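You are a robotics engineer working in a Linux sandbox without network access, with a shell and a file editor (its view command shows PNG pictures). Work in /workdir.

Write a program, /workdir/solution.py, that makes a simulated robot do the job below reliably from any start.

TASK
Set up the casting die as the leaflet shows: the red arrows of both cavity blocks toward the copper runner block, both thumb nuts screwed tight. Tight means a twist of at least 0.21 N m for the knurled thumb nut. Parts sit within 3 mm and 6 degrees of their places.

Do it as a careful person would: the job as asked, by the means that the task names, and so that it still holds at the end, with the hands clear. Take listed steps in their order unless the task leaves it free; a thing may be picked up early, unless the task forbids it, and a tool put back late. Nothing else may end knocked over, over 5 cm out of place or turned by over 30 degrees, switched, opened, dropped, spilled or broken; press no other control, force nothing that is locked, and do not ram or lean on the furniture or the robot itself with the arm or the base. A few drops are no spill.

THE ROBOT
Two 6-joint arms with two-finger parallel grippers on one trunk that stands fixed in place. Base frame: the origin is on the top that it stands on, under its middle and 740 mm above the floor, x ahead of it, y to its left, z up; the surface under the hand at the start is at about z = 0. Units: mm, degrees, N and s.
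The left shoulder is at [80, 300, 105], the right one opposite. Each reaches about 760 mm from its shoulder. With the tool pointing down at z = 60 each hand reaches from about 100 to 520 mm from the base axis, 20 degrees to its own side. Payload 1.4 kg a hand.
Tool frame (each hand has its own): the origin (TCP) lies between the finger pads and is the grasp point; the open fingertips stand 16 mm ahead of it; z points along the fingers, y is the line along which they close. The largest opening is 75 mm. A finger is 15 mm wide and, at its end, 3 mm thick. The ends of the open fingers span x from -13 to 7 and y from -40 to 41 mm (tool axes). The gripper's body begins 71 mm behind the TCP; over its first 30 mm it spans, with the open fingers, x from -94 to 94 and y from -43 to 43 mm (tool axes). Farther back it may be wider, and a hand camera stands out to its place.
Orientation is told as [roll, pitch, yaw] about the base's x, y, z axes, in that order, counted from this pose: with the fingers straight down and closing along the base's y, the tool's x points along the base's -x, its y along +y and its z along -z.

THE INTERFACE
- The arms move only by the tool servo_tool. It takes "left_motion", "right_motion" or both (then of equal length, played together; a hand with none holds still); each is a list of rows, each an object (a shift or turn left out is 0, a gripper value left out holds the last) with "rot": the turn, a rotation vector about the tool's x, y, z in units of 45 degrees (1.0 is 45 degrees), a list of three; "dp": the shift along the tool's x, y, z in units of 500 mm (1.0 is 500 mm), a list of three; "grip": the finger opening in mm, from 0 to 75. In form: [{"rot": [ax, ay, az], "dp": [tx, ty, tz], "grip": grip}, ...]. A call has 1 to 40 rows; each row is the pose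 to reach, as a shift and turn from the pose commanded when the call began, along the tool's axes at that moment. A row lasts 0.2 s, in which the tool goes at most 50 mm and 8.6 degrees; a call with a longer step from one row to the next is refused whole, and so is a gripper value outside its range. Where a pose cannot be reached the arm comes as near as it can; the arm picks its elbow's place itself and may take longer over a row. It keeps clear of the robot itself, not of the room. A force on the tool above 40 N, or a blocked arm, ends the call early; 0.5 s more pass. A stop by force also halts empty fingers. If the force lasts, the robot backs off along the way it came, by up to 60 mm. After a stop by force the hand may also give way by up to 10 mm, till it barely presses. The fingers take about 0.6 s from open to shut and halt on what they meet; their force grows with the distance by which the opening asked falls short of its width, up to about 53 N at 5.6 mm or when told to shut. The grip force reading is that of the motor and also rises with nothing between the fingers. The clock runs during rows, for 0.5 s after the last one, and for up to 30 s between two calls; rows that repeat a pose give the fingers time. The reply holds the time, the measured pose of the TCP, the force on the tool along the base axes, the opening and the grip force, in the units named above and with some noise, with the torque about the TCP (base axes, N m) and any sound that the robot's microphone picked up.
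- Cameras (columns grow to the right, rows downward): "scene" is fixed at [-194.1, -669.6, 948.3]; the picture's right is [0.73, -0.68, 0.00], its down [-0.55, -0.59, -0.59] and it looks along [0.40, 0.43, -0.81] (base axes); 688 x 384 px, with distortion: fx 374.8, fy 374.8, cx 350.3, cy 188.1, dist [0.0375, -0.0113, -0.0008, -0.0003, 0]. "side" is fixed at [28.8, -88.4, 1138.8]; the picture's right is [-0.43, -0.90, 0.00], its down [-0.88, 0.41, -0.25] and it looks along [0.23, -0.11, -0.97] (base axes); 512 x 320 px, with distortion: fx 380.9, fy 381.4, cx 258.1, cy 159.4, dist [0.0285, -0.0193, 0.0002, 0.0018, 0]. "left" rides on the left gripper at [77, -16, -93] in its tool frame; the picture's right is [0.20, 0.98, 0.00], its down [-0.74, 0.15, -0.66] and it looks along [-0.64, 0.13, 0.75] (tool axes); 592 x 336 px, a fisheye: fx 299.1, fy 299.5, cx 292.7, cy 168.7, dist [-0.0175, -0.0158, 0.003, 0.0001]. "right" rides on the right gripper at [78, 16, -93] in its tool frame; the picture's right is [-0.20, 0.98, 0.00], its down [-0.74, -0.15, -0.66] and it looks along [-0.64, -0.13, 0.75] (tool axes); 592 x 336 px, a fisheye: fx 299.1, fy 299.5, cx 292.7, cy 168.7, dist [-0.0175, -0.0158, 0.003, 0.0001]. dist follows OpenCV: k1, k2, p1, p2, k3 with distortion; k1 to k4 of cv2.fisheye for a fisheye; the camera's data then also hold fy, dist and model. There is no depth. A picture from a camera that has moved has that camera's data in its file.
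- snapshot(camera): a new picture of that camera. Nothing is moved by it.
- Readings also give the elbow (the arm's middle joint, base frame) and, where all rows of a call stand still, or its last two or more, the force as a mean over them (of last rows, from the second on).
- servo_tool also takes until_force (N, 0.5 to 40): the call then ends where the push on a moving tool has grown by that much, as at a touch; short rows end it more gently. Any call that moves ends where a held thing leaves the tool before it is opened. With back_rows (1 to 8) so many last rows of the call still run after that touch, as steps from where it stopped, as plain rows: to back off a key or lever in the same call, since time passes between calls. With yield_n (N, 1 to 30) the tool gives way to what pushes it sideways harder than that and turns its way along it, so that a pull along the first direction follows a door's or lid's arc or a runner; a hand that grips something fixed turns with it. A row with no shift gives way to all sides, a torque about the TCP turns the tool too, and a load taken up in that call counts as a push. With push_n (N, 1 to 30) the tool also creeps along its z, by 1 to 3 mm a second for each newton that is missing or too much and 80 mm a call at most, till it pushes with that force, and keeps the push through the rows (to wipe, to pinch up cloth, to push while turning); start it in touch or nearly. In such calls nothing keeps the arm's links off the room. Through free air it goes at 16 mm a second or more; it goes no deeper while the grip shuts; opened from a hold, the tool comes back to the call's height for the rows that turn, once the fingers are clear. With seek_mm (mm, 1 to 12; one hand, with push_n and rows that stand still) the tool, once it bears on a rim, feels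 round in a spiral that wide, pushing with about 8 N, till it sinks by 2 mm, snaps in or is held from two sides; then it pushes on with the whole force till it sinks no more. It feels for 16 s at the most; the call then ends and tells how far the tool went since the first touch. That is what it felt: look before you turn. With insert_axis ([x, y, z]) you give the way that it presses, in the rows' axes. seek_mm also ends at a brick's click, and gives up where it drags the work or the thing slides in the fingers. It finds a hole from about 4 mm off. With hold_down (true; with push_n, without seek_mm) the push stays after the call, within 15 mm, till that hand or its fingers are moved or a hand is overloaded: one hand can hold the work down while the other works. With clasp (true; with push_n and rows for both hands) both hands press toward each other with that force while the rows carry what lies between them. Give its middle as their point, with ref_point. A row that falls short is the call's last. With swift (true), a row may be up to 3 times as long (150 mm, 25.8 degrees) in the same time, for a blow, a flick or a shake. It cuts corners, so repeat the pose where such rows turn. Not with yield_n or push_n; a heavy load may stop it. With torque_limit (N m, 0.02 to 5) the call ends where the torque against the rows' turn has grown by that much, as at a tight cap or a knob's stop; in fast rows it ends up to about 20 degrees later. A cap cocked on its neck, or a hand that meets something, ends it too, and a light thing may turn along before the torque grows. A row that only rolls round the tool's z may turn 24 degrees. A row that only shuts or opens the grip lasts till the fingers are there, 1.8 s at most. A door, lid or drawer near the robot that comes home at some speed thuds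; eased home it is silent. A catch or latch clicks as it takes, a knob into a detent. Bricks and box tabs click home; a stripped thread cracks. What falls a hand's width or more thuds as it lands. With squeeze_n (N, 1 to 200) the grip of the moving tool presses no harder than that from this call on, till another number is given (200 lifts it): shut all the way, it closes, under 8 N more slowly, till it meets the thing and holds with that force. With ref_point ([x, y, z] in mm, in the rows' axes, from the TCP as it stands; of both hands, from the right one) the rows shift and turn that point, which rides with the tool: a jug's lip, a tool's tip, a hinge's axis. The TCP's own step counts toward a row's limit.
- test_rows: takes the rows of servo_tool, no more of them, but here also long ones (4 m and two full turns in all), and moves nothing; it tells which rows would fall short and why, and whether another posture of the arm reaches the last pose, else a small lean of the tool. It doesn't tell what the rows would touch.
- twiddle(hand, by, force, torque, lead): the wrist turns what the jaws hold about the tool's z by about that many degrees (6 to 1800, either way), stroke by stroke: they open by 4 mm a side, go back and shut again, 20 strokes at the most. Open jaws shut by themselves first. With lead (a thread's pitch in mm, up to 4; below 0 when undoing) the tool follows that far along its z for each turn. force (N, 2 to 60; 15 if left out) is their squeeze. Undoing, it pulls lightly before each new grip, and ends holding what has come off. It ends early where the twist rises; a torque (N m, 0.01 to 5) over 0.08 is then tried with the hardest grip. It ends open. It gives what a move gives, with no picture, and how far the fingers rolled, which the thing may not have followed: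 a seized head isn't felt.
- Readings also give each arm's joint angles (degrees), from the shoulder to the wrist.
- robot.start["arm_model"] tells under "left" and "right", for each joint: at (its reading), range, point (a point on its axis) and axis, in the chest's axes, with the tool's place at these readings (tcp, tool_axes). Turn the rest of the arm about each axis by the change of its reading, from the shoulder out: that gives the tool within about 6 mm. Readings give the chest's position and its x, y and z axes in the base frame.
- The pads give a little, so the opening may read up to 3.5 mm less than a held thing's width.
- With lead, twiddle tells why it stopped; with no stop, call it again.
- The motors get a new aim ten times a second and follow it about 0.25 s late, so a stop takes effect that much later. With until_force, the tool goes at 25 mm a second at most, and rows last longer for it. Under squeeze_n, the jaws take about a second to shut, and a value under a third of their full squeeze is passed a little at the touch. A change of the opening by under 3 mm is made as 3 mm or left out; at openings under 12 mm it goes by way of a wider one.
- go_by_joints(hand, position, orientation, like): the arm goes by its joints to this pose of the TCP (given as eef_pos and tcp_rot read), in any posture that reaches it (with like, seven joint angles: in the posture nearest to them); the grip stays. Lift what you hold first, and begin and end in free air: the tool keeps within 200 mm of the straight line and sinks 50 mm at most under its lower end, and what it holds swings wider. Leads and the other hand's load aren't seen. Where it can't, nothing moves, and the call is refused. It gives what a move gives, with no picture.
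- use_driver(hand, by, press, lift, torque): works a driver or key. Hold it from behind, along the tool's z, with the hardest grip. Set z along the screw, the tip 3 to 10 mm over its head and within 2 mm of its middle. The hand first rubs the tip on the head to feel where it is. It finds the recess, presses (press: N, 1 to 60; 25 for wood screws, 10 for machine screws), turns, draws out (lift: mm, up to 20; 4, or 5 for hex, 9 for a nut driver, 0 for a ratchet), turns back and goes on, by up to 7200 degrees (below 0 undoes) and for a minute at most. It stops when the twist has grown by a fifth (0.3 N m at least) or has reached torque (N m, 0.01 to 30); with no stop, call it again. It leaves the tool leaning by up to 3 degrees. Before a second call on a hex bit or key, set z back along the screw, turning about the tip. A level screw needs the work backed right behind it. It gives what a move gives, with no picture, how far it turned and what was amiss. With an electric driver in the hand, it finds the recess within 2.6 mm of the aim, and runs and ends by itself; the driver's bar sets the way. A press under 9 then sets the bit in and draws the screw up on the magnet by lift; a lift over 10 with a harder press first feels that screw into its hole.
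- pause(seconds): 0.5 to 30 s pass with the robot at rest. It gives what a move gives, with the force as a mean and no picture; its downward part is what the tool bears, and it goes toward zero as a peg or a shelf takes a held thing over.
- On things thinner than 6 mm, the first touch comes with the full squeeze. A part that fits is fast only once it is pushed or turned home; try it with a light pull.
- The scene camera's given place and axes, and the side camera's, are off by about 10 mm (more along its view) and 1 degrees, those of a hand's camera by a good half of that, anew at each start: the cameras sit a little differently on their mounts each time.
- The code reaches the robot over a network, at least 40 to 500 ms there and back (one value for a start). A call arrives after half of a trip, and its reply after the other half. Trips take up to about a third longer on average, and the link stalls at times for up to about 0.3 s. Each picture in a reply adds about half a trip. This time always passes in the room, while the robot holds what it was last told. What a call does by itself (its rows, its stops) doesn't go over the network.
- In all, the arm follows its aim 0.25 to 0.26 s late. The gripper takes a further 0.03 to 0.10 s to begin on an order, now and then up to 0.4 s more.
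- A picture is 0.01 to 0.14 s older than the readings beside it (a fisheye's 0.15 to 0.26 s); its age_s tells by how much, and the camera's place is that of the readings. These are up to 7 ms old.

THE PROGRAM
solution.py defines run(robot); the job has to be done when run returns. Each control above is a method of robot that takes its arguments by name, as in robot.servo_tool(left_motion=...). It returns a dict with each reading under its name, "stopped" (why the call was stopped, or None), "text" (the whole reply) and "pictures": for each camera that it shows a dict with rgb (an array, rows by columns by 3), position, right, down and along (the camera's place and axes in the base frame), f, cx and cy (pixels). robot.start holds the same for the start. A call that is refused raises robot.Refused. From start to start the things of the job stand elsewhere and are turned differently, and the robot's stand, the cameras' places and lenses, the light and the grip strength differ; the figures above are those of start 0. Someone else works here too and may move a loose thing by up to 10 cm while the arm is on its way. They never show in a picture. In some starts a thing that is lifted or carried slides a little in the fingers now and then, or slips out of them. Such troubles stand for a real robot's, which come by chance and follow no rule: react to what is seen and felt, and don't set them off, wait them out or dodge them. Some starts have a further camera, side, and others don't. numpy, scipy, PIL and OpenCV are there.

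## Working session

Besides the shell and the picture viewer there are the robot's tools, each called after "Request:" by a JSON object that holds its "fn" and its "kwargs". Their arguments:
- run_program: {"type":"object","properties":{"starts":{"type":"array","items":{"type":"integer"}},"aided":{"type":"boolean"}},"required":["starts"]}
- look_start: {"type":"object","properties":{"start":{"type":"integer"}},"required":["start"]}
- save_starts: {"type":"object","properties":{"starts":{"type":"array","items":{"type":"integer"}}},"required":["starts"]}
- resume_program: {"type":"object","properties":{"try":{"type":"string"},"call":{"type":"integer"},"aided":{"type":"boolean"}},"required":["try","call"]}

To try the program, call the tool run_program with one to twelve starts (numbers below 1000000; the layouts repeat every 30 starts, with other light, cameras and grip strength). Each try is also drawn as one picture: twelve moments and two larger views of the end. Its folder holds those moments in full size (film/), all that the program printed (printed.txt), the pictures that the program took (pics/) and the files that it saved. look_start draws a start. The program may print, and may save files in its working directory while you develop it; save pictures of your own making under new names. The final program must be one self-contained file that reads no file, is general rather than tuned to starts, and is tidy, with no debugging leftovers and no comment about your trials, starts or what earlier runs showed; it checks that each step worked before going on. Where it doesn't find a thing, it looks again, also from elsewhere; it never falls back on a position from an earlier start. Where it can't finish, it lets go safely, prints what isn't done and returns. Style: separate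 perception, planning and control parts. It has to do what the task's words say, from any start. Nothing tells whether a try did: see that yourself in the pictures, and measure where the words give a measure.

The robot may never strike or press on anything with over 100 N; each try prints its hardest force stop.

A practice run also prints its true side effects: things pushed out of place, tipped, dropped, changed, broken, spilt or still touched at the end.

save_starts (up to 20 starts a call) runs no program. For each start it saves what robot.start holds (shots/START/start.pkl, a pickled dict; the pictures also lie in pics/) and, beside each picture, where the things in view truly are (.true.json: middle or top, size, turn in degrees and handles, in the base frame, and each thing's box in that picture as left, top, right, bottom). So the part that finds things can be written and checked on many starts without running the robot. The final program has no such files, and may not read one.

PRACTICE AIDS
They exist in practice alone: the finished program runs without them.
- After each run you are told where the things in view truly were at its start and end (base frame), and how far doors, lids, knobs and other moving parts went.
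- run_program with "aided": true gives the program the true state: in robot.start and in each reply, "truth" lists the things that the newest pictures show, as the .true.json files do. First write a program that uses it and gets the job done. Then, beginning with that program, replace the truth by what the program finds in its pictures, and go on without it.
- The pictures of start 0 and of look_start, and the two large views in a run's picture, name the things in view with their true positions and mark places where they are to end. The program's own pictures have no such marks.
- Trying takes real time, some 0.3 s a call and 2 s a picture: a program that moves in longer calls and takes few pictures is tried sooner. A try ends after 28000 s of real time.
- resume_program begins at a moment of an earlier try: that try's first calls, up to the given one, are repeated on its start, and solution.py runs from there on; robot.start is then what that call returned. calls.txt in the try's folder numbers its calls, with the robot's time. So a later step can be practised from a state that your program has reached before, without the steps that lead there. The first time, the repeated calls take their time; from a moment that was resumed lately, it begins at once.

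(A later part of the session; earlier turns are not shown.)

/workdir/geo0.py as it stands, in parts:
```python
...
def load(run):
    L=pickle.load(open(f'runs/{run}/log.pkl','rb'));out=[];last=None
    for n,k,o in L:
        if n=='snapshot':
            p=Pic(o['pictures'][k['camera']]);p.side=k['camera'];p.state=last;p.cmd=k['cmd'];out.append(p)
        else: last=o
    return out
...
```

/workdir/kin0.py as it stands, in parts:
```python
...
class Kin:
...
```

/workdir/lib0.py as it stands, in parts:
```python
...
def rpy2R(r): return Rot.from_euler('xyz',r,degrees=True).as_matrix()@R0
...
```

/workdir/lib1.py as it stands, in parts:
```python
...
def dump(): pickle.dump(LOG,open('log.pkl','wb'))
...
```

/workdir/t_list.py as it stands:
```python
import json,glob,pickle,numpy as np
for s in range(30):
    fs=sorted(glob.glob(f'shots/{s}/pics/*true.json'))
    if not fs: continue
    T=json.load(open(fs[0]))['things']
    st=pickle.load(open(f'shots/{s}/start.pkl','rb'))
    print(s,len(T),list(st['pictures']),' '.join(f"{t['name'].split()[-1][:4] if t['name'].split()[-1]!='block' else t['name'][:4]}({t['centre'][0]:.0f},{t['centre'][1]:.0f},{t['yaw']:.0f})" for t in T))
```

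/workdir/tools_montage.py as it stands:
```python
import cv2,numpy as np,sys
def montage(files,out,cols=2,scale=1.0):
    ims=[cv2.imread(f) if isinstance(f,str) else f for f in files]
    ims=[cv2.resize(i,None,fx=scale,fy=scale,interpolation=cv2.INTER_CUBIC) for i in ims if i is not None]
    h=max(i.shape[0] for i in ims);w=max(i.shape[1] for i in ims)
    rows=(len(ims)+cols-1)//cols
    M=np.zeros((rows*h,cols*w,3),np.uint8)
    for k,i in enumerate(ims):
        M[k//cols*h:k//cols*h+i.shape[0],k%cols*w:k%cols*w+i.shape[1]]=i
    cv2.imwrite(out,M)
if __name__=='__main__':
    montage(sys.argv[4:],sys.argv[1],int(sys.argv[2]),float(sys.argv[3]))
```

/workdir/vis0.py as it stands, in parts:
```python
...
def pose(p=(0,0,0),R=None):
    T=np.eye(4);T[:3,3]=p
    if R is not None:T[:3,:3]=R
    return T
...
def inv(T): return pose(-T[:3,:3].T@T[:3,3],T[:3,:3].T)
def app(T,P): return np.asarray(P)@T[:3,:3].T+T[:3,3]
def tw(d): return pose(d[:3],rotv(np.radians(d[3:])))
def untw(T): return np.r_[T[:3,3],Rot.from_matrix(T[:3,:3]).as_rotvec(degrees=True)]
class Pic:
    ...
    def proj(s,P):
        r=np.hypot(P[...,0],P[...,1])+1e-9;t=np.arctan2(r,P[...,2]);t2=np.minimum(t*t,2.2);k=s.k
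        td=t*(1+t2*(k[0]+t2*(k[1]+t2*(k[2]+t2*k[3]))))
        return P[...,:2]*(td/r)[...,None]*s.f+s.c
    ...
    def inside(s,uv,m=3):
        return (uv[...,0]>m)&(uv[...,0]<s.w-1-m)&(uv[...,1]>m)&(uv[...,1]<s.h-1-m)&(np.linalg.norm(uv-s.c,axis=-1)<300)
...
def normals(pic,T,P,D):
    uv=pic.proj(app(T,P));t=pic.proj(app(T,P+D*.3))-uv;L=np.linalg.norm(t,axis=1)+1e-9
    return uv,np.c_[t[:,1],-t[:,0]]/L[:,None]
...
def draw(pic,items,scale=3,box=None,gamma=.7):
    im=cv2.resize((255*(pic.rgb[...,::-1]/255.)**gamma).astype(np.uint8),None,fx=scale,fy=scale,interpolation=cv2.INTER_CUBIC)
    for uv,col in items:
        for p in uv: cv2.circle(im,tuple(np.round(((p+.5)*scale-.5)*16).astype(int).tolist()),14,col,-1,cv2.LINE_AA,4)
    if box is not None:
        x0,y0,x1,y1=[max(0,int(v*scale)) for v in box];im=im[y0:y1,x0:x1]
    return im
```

```bash
cd /workdir; python3 t_list.py; cat shots/0/pics/*scene.true.json | head -c 2500
```

```text
0 16 ['scene', 'right', 'left', 'side'] copp(453,148,-128) cavi(116,35,-134) core(176,-165,108) cove(289,75,-130) wash(132,109,-5) cavi(335,-363,-98) core(179,-675,140) cove(181,-315,-87) wash(227,-579,31) pill(125,-462,-89) pill(174,-462,-89) plat(435,-146,-87) bush(484,-377,-4) cone(387,-278,3) nut(122,-53,122) nut(293,-552,-122)
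1 16 ['scene', 'right', 'left', 'side'] copp(484,273,47) cavi(136,31,99) core(241,356,-88) cove(133,-86,-136) wash(289,301,78) cavi(274,-348,-77) core(454,-184,-73) cove(152,-213,54) wash(378,-294,-66) pill(265,-440,-114) pill(311,-460,-114) plat(422,65,81) bush(367,-144,50) cone(451,-330,121) nut(191,121,-100) nut(151,-487,11)
2 16 ['scene', 'right', 'left', 'side'] copp(504,234,27) cavi(284,311,-145) core(273,43,-86) cove(94,-143,-32) wash(227,155,12) cavi(322,-389,-95) core(473,-343,92) cove(435,-472,-61) wash(370,-167,-124) pill(165,-594,-64) pill(210,-572,-64) plat(460,-124,-90) bush(494,-445,-123) cone(163,-428,131) nut(377,128,-141) nut(207,-213,171)
3 16 ['scene', 'right', 'left', 'side'] copp(229,85,-97) cavi(334,72,-138) core(530,162,-121) cove(92,-125,41) wash(416,24,-97) cavi(250,-441,172) core(251,-697,-87) cove(183,-237,-110) wash(328,-406,5) pill(128,-566,-107) pill(175,-581,-107) plat(464,-191,-88) bush(230,-653,-17) cone(189,-538,144) nut(198,7,73) nut(368,-544,139)
4 16 ['scene', 'right', 'left', 'side'] copp(188,178,-38) cavi(324,128,73) core(190,-60,144) cove(242,32,-173) wash(166,41,162) cavi(393,-682,142) core(110,-154,140) cove(143,-434,-133) wash(111,-558,93) pill(232,-567,-91) pill(282,-567,-91) plat(436,-173,-88) bush(395,-518,0) cone(464,-279,-109) nut(365,-199,173) nut(427,-403,-70)
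5 16 ['scene', 'right', 'left', 'side'] copp(428,117,116) cavi(179,68,162) core(159,-185,132) cove(125,-95,-10) wash(381,4,153) cavi(345,-487,-38) core(430,-505,73) cove(215,-773,-61) wash(144,-387,106) pill(245,-665,-90) pill(295,-665,-90) plat(413,-231,-84) bush(392,-739,68) cone(143,-579,-57) nut(251,-69,-111) nut(124,-505,-23)
6 16 ['scene', 'right', 'left', 'side'] copp(344,334,-2) cavi(143,120,85) core(547,302,1) cove(186,244,108) wash(325,449,-119) cavi(437,-224,-39) core(185,-40,-36) cove(261,-173,-28) wash(354,-217,162) pill(222,-409,-86) pill(272,-405,-86) plat(428,95,-107) bush(503,-334,-23) cone(404,-26,-164) nut(408,282,128) nut(155,-228,-177)
7 16 ['scene', 'right', 'left', 'side'] copp(466,620,-101) cavi(235,670,12) core(143,542,34) cove(384,433,-11) wash(122,399,163) cavi(349,41,-178) core(102,102,-88) cove(377,-216,-135) wash(144,-257,21) pill(232,-35,-89) pill(282,-35,-89) plat(412,250,-97) bush(458,-85,95) cone(145,-146,76) nut(349,589,85) nut(212,-105,-151)
8 16 ['scene', 'right', 'left', 'side'] copp(216,659,43) cavi(132,441,-85) core(332,409,35) cove(395,591,-127) wash(181,169,0) cavi(207,-254,48) core(360,42,-143) cove(269,44,-50) wash(481,-251,-38) pill(148,-69,-115) pill(193,-90,-115) plat(454,304,-86) bush(421,203,86) cone(125,-4,-128) nut(229,443,143) nut(408,-108,111)
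9 16 ['scene', 'right', 'left', 'side'] copp(519,413,158) cavi(174,228,-89) core(489,278,91) cove(221,425,151) wash(123,385,-154) cavi(163,39,-162) core(189,-365,3) cove(522,-138,-109) wash(153,-108,-167) pill(245,-265,-90) pill(295,-265,-90) plat(410,206,-80) bush(476,-257,155) cone(304,-159,110) nut(348,447,152) nut(62,-95,-35)
10 16 ['scene', 'right', 'left', 'side'] copp(296,239,153) cavi(145,23,178) core(1,225,-59) cove(349,131,3) wash(215,11,-87) cavi(369,-429,135) core(384,-300,82) cove(8,-112,19) wash(28,-499,48) pill(157,-630,-76) pill(206,-619,-76) plat(326,-88,-90) bush(258,-649,149) cone(250,-441,82) nut(-63,-52,5) nut(310,-522,-173)
11 16 ['scene', 'right', 'left', 'side'] copp(394,216,-165) cavi(513,321,63) core(213,81,76) cove(298,317,-167) wash(199,268,-87) cavi(142,-114,67) core(410,-153,27) cove(134,30,-8) wash(467,-192,60) pill(257,-279,-104) pill(306,-291,-104) plat(415,38,-79) bush(444,-438,-47) cone(176,-270,146) nut(386,336,93) nut(295,-451,-10)
12 16 ['scene', 'right', 'left', 'side'] copp(311,314,-144) cavi(139,401,31) core(464,-54,69) cove(168,69,119) wash(157,210,-168) cavi(149,-56,62) core(571,-243,55) cove(464,-382,167) wash(28,-140,-86) pill(203,-388,-109) pill(250,-404,-109) plat(397,-7,-88) bush(500,-274,174) cone(247,-224,-44) nut(379,356,-150) nut(372,-278,-6)
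13 16 ['scene', 'right', 'left', 'side'] copp(282,578,174) cavi(118,493,-67) core(179,183,-86) cove(418,385,-140) wash(181,384,5) cavi(162,-74,72) core(141,85,-89) cove(252,-82,96) wash(382,3,-82) pill(310,-246,-70) pill(357,-230,-70) plat(449,158,-96) bush(284,-353,-76) cone(360,-343,127) nut(285,327,172) nut(193,55,-146)
14 16 ['scene', 'right', 'left', 'side'] copp(188,-126,148) cavi(90,90,117) core(467,-283,67) cove(210,22,107) wash(212,-53,-11) cavi(272,-478,36) core(430,-454,-145) cove(450,-747,165) wash(204,-474,179) pill(245,-665,-90) pill(295,-665,-90) plat(393,-239,-97) bush(120,-566,11) cone(268,-595,-159) nut(343,42,147) nut(111,-533,69)
15 16 ['scene', 'right', 'left', 'side'] copp(205,105,-137) cavi(350,99,20) core(322,163,165) cove(70,-97,109) wash(427,230,154) cavi(116,-466,-174) core(438,-562,-125) cove(341,-450,62) wash(294,-667,30) pill(230,-548,-88) plat(398,-250,79) bush(423,-400,-73) cone(198,-439,-168) nut(444,84,132) nut(368,-648,59) bols(285,-160,-90)
16 16 ['scene', 'right', 'left', 'side'] copp(124,-26,45) cavi(320,48,1) core(390,18,-91) cove(230,-31,5) wash(447,140,77) cavi(369,-523,-41) core(417,-610,100) cove(140,-405,-136) wash(111,-610,-70) pill(241,-678,-100) pill(290,-687,-100) plat(431,-237,-106) bush(161,-531,119) cone(255,-572,-104) nut(119,-160,-49) nut(277,-441,-156)
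17 16 ['scene', 'right', 'left', 'side'] copp(335,37,-146) cavi(141,31,167) core(464,161,-144) cove(309,297,-124) wash(375,100,8) cavi(86,-137,14) core(299,-679,-155) cove(511,-422,43) wash(176,-251,-21) pill(200,-556,-75) pill(248,-543,-75) plat(422,-166,-74) bush(296,-434,-42) cone(386,-424,-118) nut(186,121,-12) nut(127,-639,98)
18 16 ['scene', 'right', 'left', 'side'] copp(297,79,-29) cavi(179,167,140) core(376,168,167) cove(398,87,-168) wash(79,-179,-69) cavi(385,-477,164) core(40,-546,167) cove(400,-759,51) wash(484,-657,146) pill(209,-662,-91) pill(259,-663,-91) plat(398,-192,-82) bush(417,-292,7) cone(271,-490,-95) nut(449,14,-70) nut(382,-590,41)
19 16 ['scene', 'right', 'left', 'side'] copp(262,216,-66) cavi(367,236,-103) core(135,32,-128) cove(326,347,65) wash(286,277,149) cavi(176,-473,164) core(144,-33,15) cove(61,-102,-36) wash(378,54,-122) pill(286,-430,-72) pill(334,-414,-72) plat(438,26,-91) bush(360,-172,-150) cone(482,-282,63) nut(407,402,-86) nut(245,-134,-56)
20 16 ['scene', 'right', 'left', 'side'] copp(260,644,-127) cavi(375,577,48) core(44,488,171) cove(205,499,97) wash(329,419,105) cavi(265,17,-2) core(138,82,-46) cove(477,-31,-48) wash(343,-69,-145) pill(296,-185,-93) pill(346,-188,-93) plat(392,292,88) bush(423,91,-149) cone(183,-7,-146) nut(425,670,31) nut(357,21,-118)
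21 16 ['scene', 'right', 'left', 'side'] copp(139,113,27) cavi(266,282,72) core(496,307,92) cove(375,311,-7) wash(183,426,121) cavi(169,-67,-78) core(507,-381,77) cove(426,-493,-144) wash(427,-250,114) pill(239,-366,-89) pill(289,-365,-89) plat(422,21,80) bush(473,-461,-160) cone(170,-389,-116) nut(155,370,105) nut(390,-297,84)
22 16 ['scene', 'right', 'left', 'side'] copp(408,357,37) cavi(408,510,-82) core(309,471,-12) cove(106,92,-17) wash(228,414,-133) cavi(458,-131,-40) core(540,-165,-166) cove(203,-75,72) wash(325,-356,63) pill(253,-281,-84) pill(302,-276,-84) plat(435,146,-92) bush(165,-211,69) cone(336,-178,48) nut(530,470,-166) nut(361,-45,43)
23 16 ['scene', 'right', 'left', 'side'] copp(355,391,2) cavi(209,206,-115) core(-18,93,107) cove(339,273,64) wash(129,265,17) cavi(121,-60,146) core(367,-239,136) cove(-34,-363,97) wash(524,-247,25) pill(250,-428,-94) pill(300,-431,-94) plat(366,-3,-102) bush(146,-224,11) cone(345,-332,-85) nut(157,73,-91) nut(90,-143,160)
24 16 ['scene', 'right', 'left', 'side'] copp(427,219,81) cavi(160,8,12) core(314,166,4) cove(519,251,-150) wash(212,317,114) cavi(407,-275,4) core(368,-132,47) cove(394,-449,55) wash(153,-195,135) pill(146,-525,-53) pill(186,-495,-53) plat(452,-49,93) bush(196,-347,1) cone(406,-376,-87) nut(218,114,-35) nut(43,-131,144)
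25 16 ['scene', 'right', 'left', 'side'] copp(431,443,172) cavi(140,476,173) core(200,629,-102) cove(342,529,-145) wash(447,581,156) cavi(131,78,137) core(253,113,60) cove(20,-139,1) wash(367,75,70) pill(272,-150,-89) pill(322,-149,-89) plat(395,253,86) bush(292,-60,47) cone(416,205,-75) nut(245,537,-33) nut(370,14,-152)
26 16 ['scene', 'right', 'left', 'side'] copp(406,249,58) cavi(46,126,-143) core(512,320,121) cove(258,159,117) wash(260,319,-3) cavi(238,-244,15) core(342,-314,-176) cove(116,-47,146) wash(380,-520,45) pill(271,-458,-90) pill(321,-457,-90) plat(411,-90,78) cone(323,-378,-38) nut(145,92,-55) nut(160,-141,67) stan(356,-457,-90)
27 16 ['scene', 'right', 'left', 'side'] copp(279,397,-141) cavi(101,144,-78) core(374,418,-77) cove(308,236,-97) wash(514,417,-114) cavi(336,-289,-160) core(192,-105,162) cove(111,-146,87) wash(353,-447,-171) pill(252,-374,-89) pill(302,-372,-89) plat(385,25,95) bush(251,-214,-39) cone(342,-206,-111) nut(405,314,-73) nut(496,-188,6)
28 16 ['scene', 'right', 'left', 'side'] copp(250,698,-156) cavi(190,259,83) core(443,501,108) cove(237,456,-13) wash(226,569,-154) cavi(140,10,-111) core(212,-203,-64) cove(494,-1,-25) wash(131,217,-123) pill(310,-168,-90) pill(360,-167,-90) plat(417,296,-93) bush(367,8,28) cone(370,97,-105) nut(409,566,-145) nut(428,-96,101)
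29 16 ['scene', 'right', 'left', 'side'] copp(263,404,-119) cavi(179,219,-88) core(434,390,-55) cove(392,539,-20) wash(370,392,-104) cavi(112,72,-40) core(114,-160,13) cove(395,-52,157) wash(134,-6,-48) pill(271,-325,-68) pill(318,-307,-68) plat(403,190,84) bush(372,-193,96) cone(408,128,145) nut(278,525,-145) nut(485,-172,78)
{"time_s": 0.0, "things": [{"name": "copper runner block", "centre": [453.0, 148.0, 19.0], "size": [28.0, 50.0, 38.0], "yaw": -128.0, "tilt": 0, "foot_top_z": [0.0, 38.0], "box": [324, 100, 338, 113]}, {"name": "cavity block", "centre": [116.0, 35.0, 10.0], "size": [70.0, 50.0, 20.0], "yaw": -134.0, "tilt": 0, "foot_top_z": [0.0, 20.0], "box": [264, 165, 284, 186]}, {"name": "slot core", "centre": [176.0, -165.0, 10.0], "size": [37.0, 15.0, 19.0], "yaw": 108.0, "tilt": 0, "foot_top_z": [0.0, 19.0], "box": [323, 198, 334, 208]}, {"name": "cover block", "centre": [289.0, 75.0, 6.0], "size": [69.0, 50.0, 12.0], "yaw": -130.0, "tilt": 0, "foot_top_z": [0.0, 12.0], "box": [301, 133, 317, 151]}, {"name": "thick washer", "centre": [132.0, 109.0, 6.0], "size": [18.0, 18.0, 12.0], "yaw": -5.0, "tilt": 0, "foot_top_z": [0.0, 12.0], "box": [261, 157, 269, 164]}, {"name": "cavity block", "centre": [335.0, -363.0, 10.0], "size": [70.0, 50.0, 20.0], "yaw": -98.0, "tilt": 0, "foot_top_z": [0.0, 20.0], "box": [400, 200, 429, 229]}, {"name": "slot core", "centre": [179.0, -675.0, 10.0], "size": [37.0, 15.0, 19.0], "yaw": 140.0, "tilt": 0, "foot_top_z": [0.0, 19.0], "box": [458, 328, 477, 337]}, {"name": "cover block", "centre": [181.0, -315.0, 6.0], "size": [69.0, 50.0, 12.0], "yaw": -87.0, "tilt": 0, "foot_top_z": [0.0, 12.0], "box": [353, 222, 380, 250]}, {"name": "thick washer", "centre": [227.0, -579.0, 6.0], "size": [18.0, 18.0, 12.0], "yaw": 31.0, "tilt": 0,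 "foot_top_z": [0.0, 12.0], "box": [444, 287, 452, 296]}, {"name": "guide pillar", "centre": [125.0, -462.0, 35.0], "size": [10.0, 10.0, 62.0], "yaw": -89.0, "tilt": 0, "foot_top_z": [4.0, 66.0], "box": [387, 274, 392, 285]}, {"name": "guide pillar", "centre": [174.0, -462.0, 35.0], "size": [10.0, 10.0, 62.0], "yaw": -89.0, "tilt": 0, "foot_top_z": [4.0, 66.0], "box": [400, 262, 406, 272]}, {"name": "clamp plate", "centre": [435.0, -146.0, 6.0], "size": [264.0, 52.0, 12.0], "yaw": -87.0, "tilt": 0, "foot_top_z": [0.0, 12.0], "box": [389, 156, 422, 183]}, {"name": "sprue bush", "centre": [484.0, -377.0, 12.0], "size": [28.0, 28.0, 24.0], "yaw": -4.0, "tilt": 0, "foot_top_z": [0.0, 24.0], "box": [446, 183, 456, 193]}, {"name": "pouring cone", "centre": [387.0, -278.0, 18.0], "size": [42.0, 42.0, 36.0], "yaw": 3.0, "tilt": 0, "foot_top_z": [0.0, 36.0], "box": [398, 178, 412, 191]}, {"name": "knurled thumb nut", "centre": [122.0, -53.0, 7.0], "size": [29.0, 29.0, 14.0], "yaw": 122.0, "tilt": 0, "foot_top_z": [0.0, 14.
```

View /workdir/start0/pics/000_scene.png

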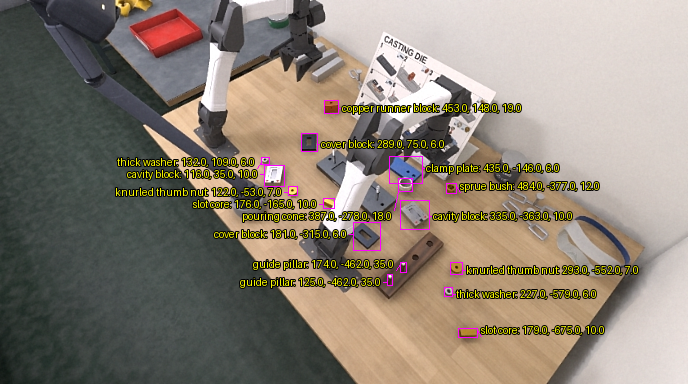

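View /workdir/start0/pics/000_left.png

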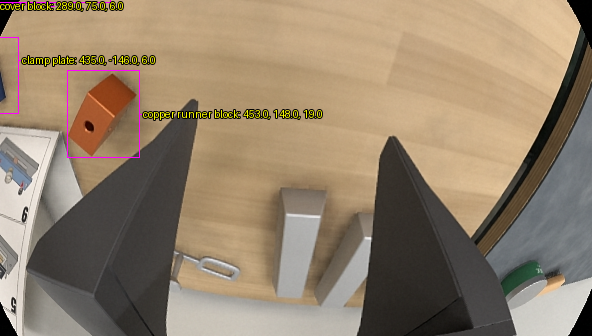

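```bash
cd /workdir; cat > t7.py <<'E'
from geo0 import *
pics=load('006_start1')[:18]
ims=[]
for k in (0,3,5,7):
    p=pics[k];print(p.side,p.state[p.side+'_finger_gap'])
    im=cv2.resize((255*np.clip(p.rgb[...,::-1]/255.*1.8,0,1)**.8).astype(np.uint8),None,fx=1.6,fy=1.6,interpolation=cv2.INTER_CUBIC)
    ims.append(im)
from tools_montage import montage
montage(ims,'v/f.png',2)
E
python3 t7.py
```

```text
left 74.9
left 40.0
left 17.9
left 0.0
```

View /workdir/v/f.png

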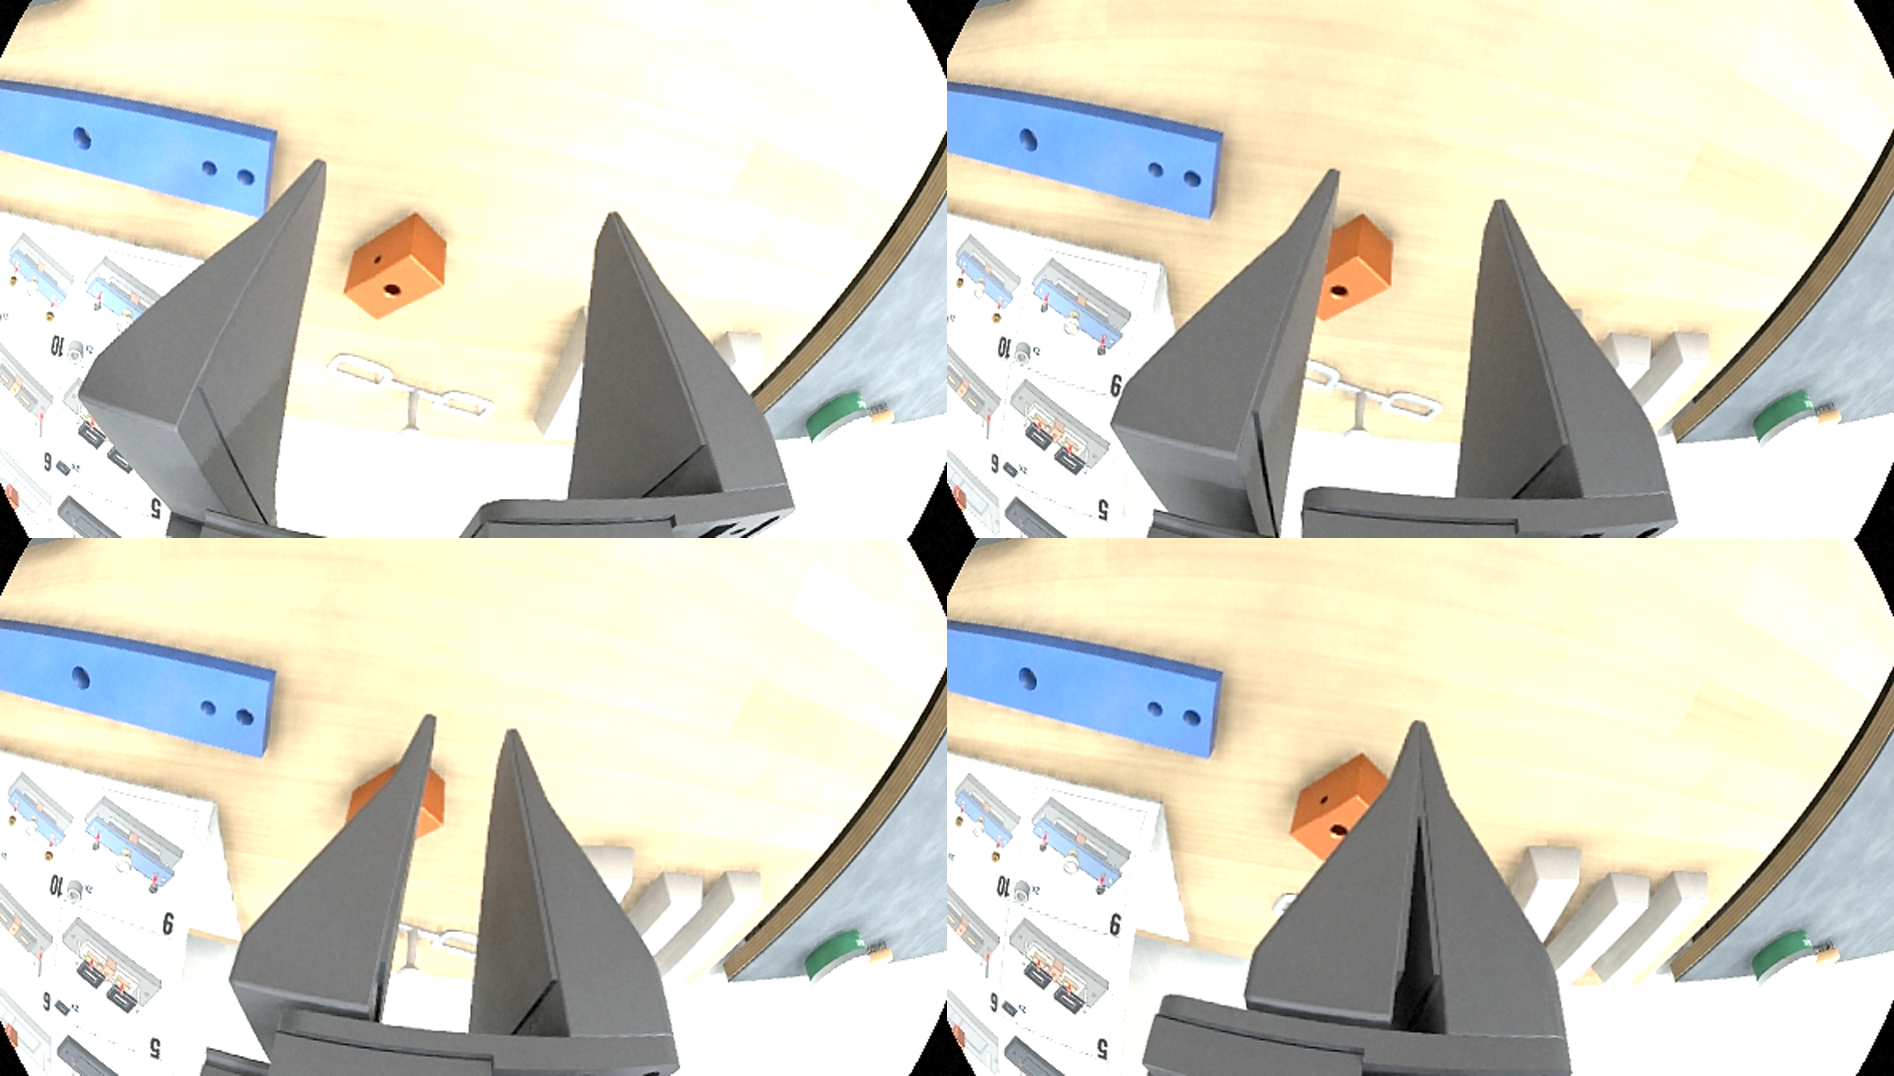

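```bash
cd /workdir; python3 t6.py 2>&1 | grep -A1 -E "^left|^right|\+flex\+dir\+base"; cat > t8.py <<'E'
from geo0 import *
from lib0 import rpy2R
from kin0 import *
pics=load('006_start1')[:18]
for s in (0,1,2):
  st=pickle.load(open(f'shots/{s}/start.pkl','rb'))
  for side in('left','right'):
    c=st['pictures'][side];Tt=pose(st[side+'_eef_pos'],rpy2R(st[side+'_tcp_rot']));X=inv(Tt)@Pic(c).T
    print(side,untw(X))
st=pickle.load(open(f'shots/1/start.pkl','rb'))
K=Kin(st,'left');print(K.pt,K.ax,K.p0,K.R0,K.at)
E
python3 t8.py
```

```text
left 29 tau [0.   8.39 5.88 0.42 0.03 0.  ] [0.   2.05 0.17 0.16 0.1  0.01]
none rms [ 3.22 12.79 17.34  2.55  1.45  2.2 ]
--
+flex+dir+base rms [0.28 0.22 0.21 0.06 0.05 0.07]
     [ 1.69 -0.14 -0.48 -1.61  1.7  -0.54] [ 0.14  5.63 10.28 -0.43  0.01 -0.73] [-0.    0.03  0.03  0.39  0.41  0.82] [-0.14 -0.03  0.01 -0.04 -0.16 -0.26] [-0.7  -1.02 -3.72  0.18 -0.44  1.26]
--
right 32 tau [ 0.    6.57  5.88  0.37 -0.02 -0.  ] [0.   1.78 0.18 0.18 0.11 0.  ]
none rms [9.21 6.26 5.37 3.04 3.16 2.2 ]
--
+flex+dir+base rms [0.42 0.19 0.2  0.08 0.08 0.07]
     [ 1.14  0.53  0.37 -2.61  0.36  3.51] [ 1.94  0.64  4.6  -0.29  0.38 -0.34] [0.   0.04 0.02 0.5  1.08 2.65] [-0.12 -0.02 -0.   -0.01 -0.16 -0.25] [-0.56  0.74  0.41  0.23 -1.24 -1.08]
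left [ 77.8  -15.02 -94.32 -34.36 -27.88  74.66]
right [ 77.98  16.41 -92.99 -29.54 -36.26  96.79]
left [ 77.41 -16.95 -94.03 -34.26 -27.95  74.73]
right [ 77.58  15.4  -93.21 -29.43 -36.23  96.85]
left [ 76.92 -17.19 -94.66 -34.44 -27.85  74.83]
right [ 76.85  15.38 -93.04 -29.56 -36.09  96.85]
[[ 60.  300.   64.1]
 [ 80.  299.8 105. ]
 [192.5 298.7 343.8]
 [444.6 296.3 354. ]
 [483.  295.9 279.5]
 [443.  295.8 244.7]] [[ 0.    0.   -1.  ]
 [ 0.01  1.    0.  ]
 [ 0.01  1.    0.  ]
 [ 0.01  1.    0.  ]
 [ 1.   -0.01 -0.01]
 [ 0.01  0.01  1.  ]] [397.2 293.9 114.4] [[-1.   -0.   -0.01]
 [-0.    1.   -0.01]
 [ 0.01 -0.01 -1.  ]] [ 0.55 25.23 76.21 79.35 89.24  0.81]
```

```bash
cd /workdir; cat > t8.py <<'E'
from geo0 import *
from lib0 import rpy2R
pics=load('006_start1')[:18]
st=pickle.load(open(f'shots/1/start.pkl','rb'))
side='left'
c=st['pictures'][side];Tt=pose(st[side+'_eef_pos'],rpy2R(st[side+'_tcp_rot']));X=inv(Tt)@Pic(c).T@tw([ 0.14 , 5.63 ,10.28, -0.43,  0.01, -0.73])
p=pics[0]
V={'-tipO':(-1,(197,100),(266,111)),'-tipI':(-1,(203,100),(272,111)),'-knee':(-1,(163,136),(243,152)),'-bulge':(-1,(60,224),(152,247)),'-base':(-1,(49,246),(143,276)),'-ibase':(-1,(110,267),(231,296)),'-far':(-1,(203,115),(272,115)),
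'+tipI':(1,(381,132),(317,119)),'+tipO':(1,(385,132),(322,119)),'+far':(1,(372,150),(310,142)),'+knee':(1,(415,180),(342,165)),'+bulge':(1,(478,262),(411,268)),'+base':(1,(491,303),(419,310)),'+pad':(1,(440,278),(348,275))}
for k,(sg,a,b) in V.items():
    f=lambda x:np.r_[p.proj(app(inv(X),x+[0,sg*74.9/2,0]))-a,p.proj(app(inv(X),x+[0,sg*17.9/2,0]))-b]
    r=least_squares(f,np.zeros(3));print(k,r.x,r.fun)
E
python3 t8.py
```

```text
-tipO [ 5.1  -4.15 13.3 ] [ 0.01 -0.1  -0.02  0.1 ]
-tipI [ 5.16 -1.77 13.97] [ 0.03 -0.18 -0.03  0.18]
-knee [  3.75  -9.57 -12.23] [-0.22  1.35  0.22 -1.32]
-bulge [  4.39 -26.88 -54.97] [ 0.46 -1.36 -0.29  1.25]
-base [  4.25 -26.91 -62.74] [ 0.04 -0.11 -0.03  0.1 ]
-ibase [  6.25  -6.2  -63.87] [-0.28  0.95  0.14 -0.92]
-far [ 0.23 -1.35 14.66] [ 0.86 -5.6  -0.99  5.55]
+tipI [ 6.21 -1.29 13.05] [-0.08  0.37  0.07 -0.35]
+tipO [ 6.19  0.88 13.86] [-0.08  0.35  0.07 -0.33]
+far [-4.98 -1.25 13.3 ] [-0.4   2.    0.35 -1.9 ]
+knee [  7.92   5.01 -16.39] [ 0.16 -0.87 -0.14  0.79]
+bulge [  3.4   24.54 -49.63] [ 0.07  3.56  0.11 -3.04]
+base [  5.79  22.   -65.09] [-0.04 -0.24  0.01  0.2 ]
+pad [  6.31   2.95 -55.6 ] [-0.   -0.27 -0.02  0.23]
```

```bash
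cd /workdir; cat > t9.py <<'E'
from geo0 import *
import geo0
from lib0 import rpy2R
from scipy.sparse import lil_matrix
pics=load('006_start1')[:18]
def mount(st,side):
    c=st['pictures'][side];Tt=pose(st[side+'_eef_pos'],rpy2R(st[side+'_tcp_rot']));return inv(Tt)@Pic(c).T
D=[];X=[]
for s in range(30):
    st=pickle.load(open(f'shots/{s}/start.pkl','rb'))
    for side in('left','right'):
        X.append(mount(st,side));D.append((Pic(st['pictures'][side]),len(X)-1,st[side+'_finger_gap'],side))
for p in pics: D.append((p,2 if p.side=='left' else 3,p.state[p.side+'_finger_gap'],p.side))
# vertices for +y finger (y measured outwards from the pad face)
OUT=np.array([[6,3,15.5],[6,7,-14],[6,25,-52],[6,25,-63]],float)
INN=np.array([[6,0,15.5],[-7,0,15.5],[-11,0,3],[-42,0,-60]],float)
def polys(g):
    o=g[:12].reshape(4,3);i=g[12:].reshape(4,3)
    return [(o[0],o[1],8),(o[1],o[2],10),(o[0],i[0],1),(i[0],i[1],4),(i[1],i[2],3),(i[2],i[3],14)]
def samples(g,gap,camy):
    P=[];Dd=[]
    for sg in(1,-1):
        for k,(a,b,n) in enumerate(polys(g)):
            if k>=3 and sg*camy>gap/2-4: continue
            t=(np.arange(n)+.5)/n*.9+.05;p=a+(b-a)*t[:,None];d=np.tile((b-a)/np.linalg.norm(b-a),(n,1))
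            P.append((p+[0,gap/2,0])*[1,sg,1]);Dd.append(d*[1,sg,1])
    return np.concatenate(P),np.concatenate(Dd)
def search2(pic,uv,n,R,g0=3.):
    s=np.arange(-R-1,R+1.01,.5)
    if not hasattr(pic,'lin'): pic.lin=((pic.rgb.astype(np.float32))/255)**2.2
    q=uv[:,None]+s[None,:,None]*n[:,None]
    prof=cv2.remap(pic.lin,q[...,0].astype(np.float32),q[...,1].astype(np.float32),cv2.INTER_CUBIC,borderMode=cv2.BORDER_REPLICATE).mean(2)
    g=np.abs(prof[:,2:]-prof[:,:-2]);s=s[1:-1]
    i=g.argmax(1);o=s[i]
    for it in range(3):
        k=g*g*np.exp(-.5*((s-o[:,None])/1.3)**2);o=(k*s).sum(1)/(k.sum(1)+1e-20)
    return o,(g.max(1)>.03)*1.
g=np.r_[OUT.ravel(),INN.ravel()];g0=g.copy();M=np.zeros((60,6))
sg=np.array([1,2,1, 1,3,8, 1,5,8, 1,5,8, 1,.3,1, 3,.3,1, 4,.3,6, 15,.3,.1])
sm=np.array([3,3,5,.5,.5,.5])
for R in (25,20,14,9,5,3,3):
    ms=[]
    for p,k,gap,side in D:
        T=inv(X[k]@tw(M[k]));P,Dd=samples(g,gap,X[k][1,3]);uv,n=normals(p,T,P,Dd)
        off,w=search2(p,uv,n,R);w*=p.inside(uv)&(uv[:,1]<285);ms.append((uv+off[:,None]*n,n,w))
    def res(x):
        g=x[:24];M=x[24:].reshape(60,6);out=[]
        for (p,k,gap,side),(q,n,w) in zip(D,ms):
            P,_=samples(g,gap,X[k][1,3]);out.append(((p.proj(app(inv(X[k]@tw(M[k])),P))-q)*n).sum(1)*w/(R/10))
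        return out
    x=np.r_[g,M.ravel()];r0=res(x);N=sum(map(len,r0));S=lil_matrix((N+len(x),len(x)));i=0
    for r,d in zip(r0,D): S[i:i+len(r),:24]=1;S[i:i+len(r),24+6*d[1]:30+6*d[1]]=1;i+=len(r)
    for j in range(len(x)): S[N+j,j]=1
    pr=lambda x:np.r_[(x[:24]-g0)/sg,(x[24:].reshape(60,6)/sm).ravel()]
    for it in range(4):
        W=1/np.sqrt(1+np.concatenate(res(x))**2)
        f=lambda x:np.r_[np.concatenate(res(x))*W,pr(x)]
        from scipy.optimize._numdiff import approx_derivative
        J=approx_derivative(f,x,method='2-point',abs_step=1e-4,sparsity=S.tocsr()).toarray()
        x=x-np.linalg.solve(J.T@J,J.T@f(x))
    g=x[:24];M=x[24:].reshape(60,6);e=np.concatenate(res(x))*R/10
    print(R,np.median(np.abs(e[e!=0])),np.mean(np.abs(e)>1))
print(g.reshape(-1,3));print(M[0::2].mean(0),M[1::2].mean(0),M.std(0));print(M[2],M[3])
pickle.dump((g,M),open('v/fing.pkl','wb'))
ims=[]
for j in (0,1,60,65):
    p,k,gap,side=D[j];P,_=samples(g,gap,X[k][1,3]);ims.append(draw(p,[(p.proj(app(inv(X[k]@tw(M[k])),P)),(0,0,255))],scale=2,box=(30,70,560,336)))
from tools_montage import montage
montage(ims,'v/f.png',2,.9)
E
time python3 t9.py
```

```text
25 0.5766054442249378 0.29813254007602047
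20 0.24481181304767552 0.15253677078168898
14 0.1908221220353612 0.122789621550157
9 0.12023606778065776 0.06428689472814411
5 0.10433465404464573 0.04528177160799868
3 0.09990238248581386 0.05139646339448025
3 0.09162317259490105 0.03139976863328375
[[  6.67   2.88  15.36]
 [  6.81   7.55 -11.87]
 [  6.91  25.95 -56.09]
 [  6.    25.   -63.  ]
 [  6.58   0.05  15.75]
 [ -4.35  -0.04  15.6 ]
 [-17.18   0.02   1.8 ]
 [-72.06   3.55 -59.98]]
[ 0.82  0.37  1.64 -0.09  0.14 -0.06] [ 0.64  0.79 -1.62 -0.    0.12 -0.06] [3.18 3.49 7.53 0.34 0.29 0.34]
[ 2.44  4.39 11.16 -0.38 -0.43 -0.16] [ 0.96  0.36  4.23 -0.19  0.84 -0.63]
real	0m20.374s
user	0m23.642s
sys	0m0.612s
```

View /workdir/v/f.png

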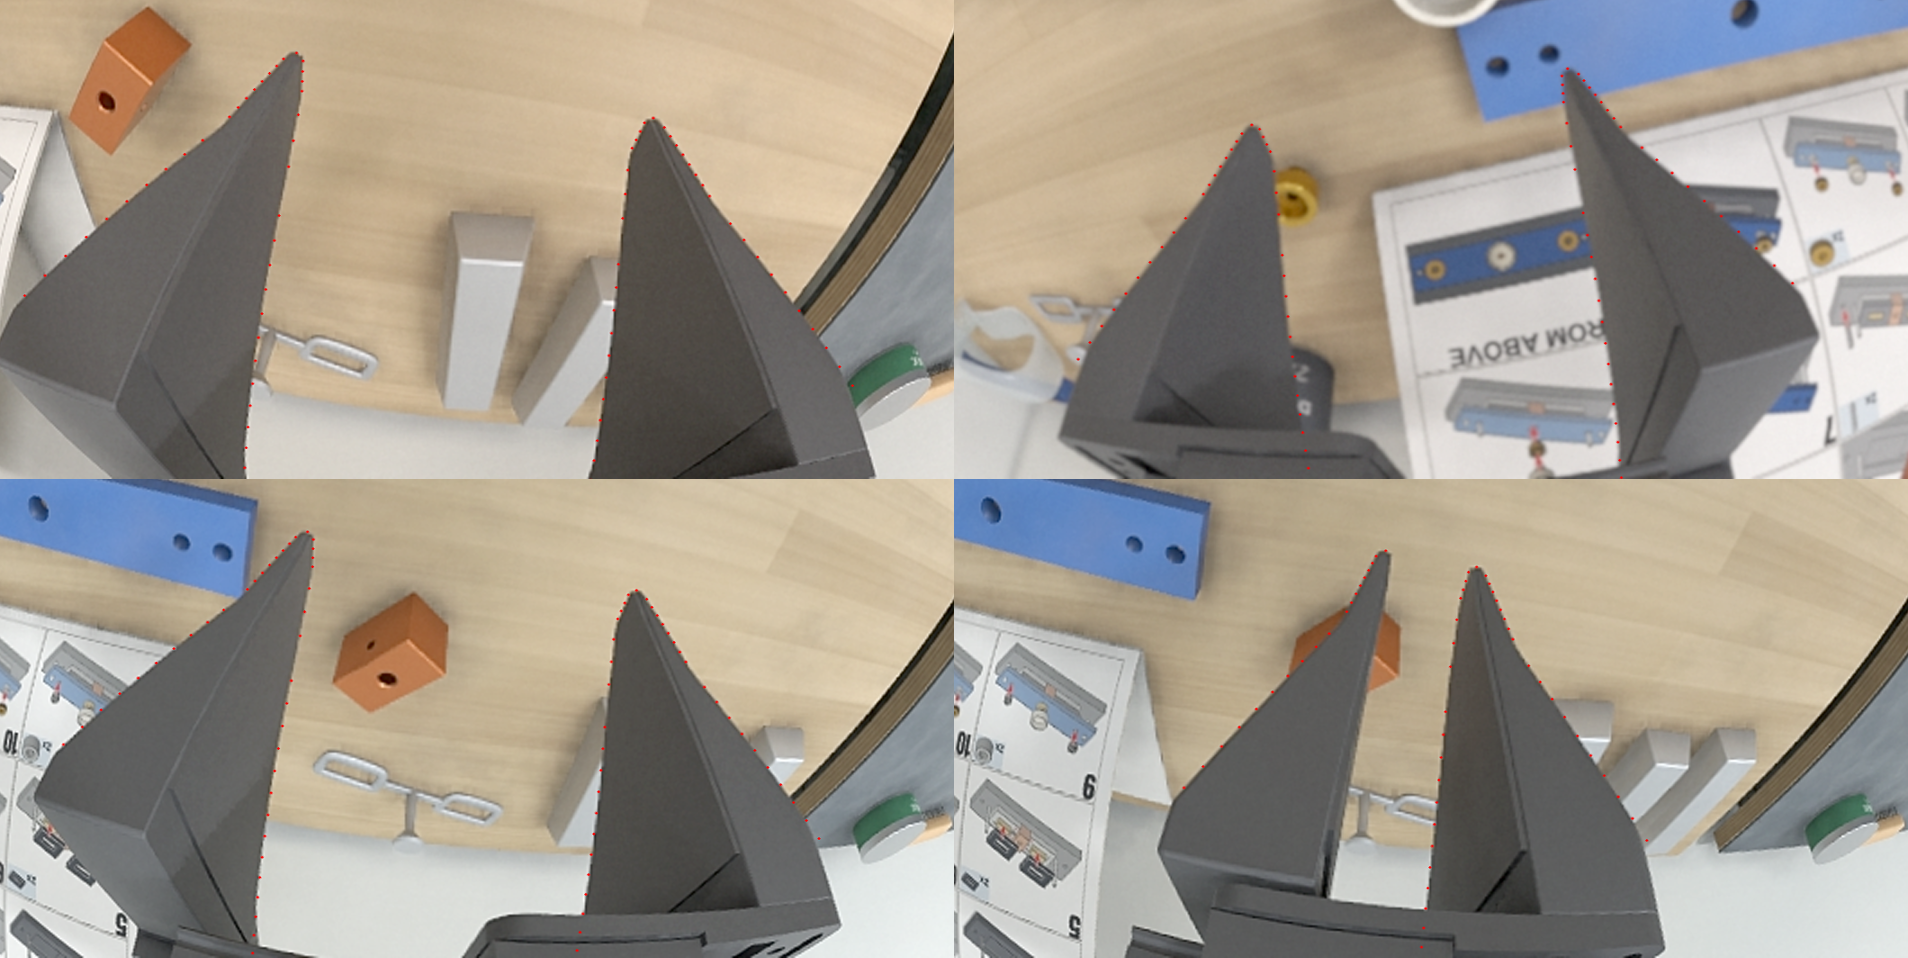

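```bash
cd /workdir; python3 -c "
from tools_montage import montage
import pickle
ims=[]
for s in (10,23,14,7,12,18,3,20,26):
    st=pickle.load(open(f'shots/{s}/start.pkl','rb'));ims.append(st['pictures']['side']['rgb'][...,::-1].copy())
montage(ims,'v/f.png',3,1.25)"; grep -h -o '"name": "[a-z ]*"' shots/*/pics/*true.json | sort | uniq -c
```

```text
    240 "name": "cavity block"
    120 "name": "clamp plate"
    120 "name": "copper runner block"
    240 "name": "cover block"
      4 "name": "die bolster"
    236 "name": "guide pillar"
    240 "name": "knurled thumb nut"
    120 "name": "pouring cone"
    240 "name": "slot core"
    116 "name": "sprue bush"
    240 "name": "thick washer"
      4 "name": "wooden pin stand"
```

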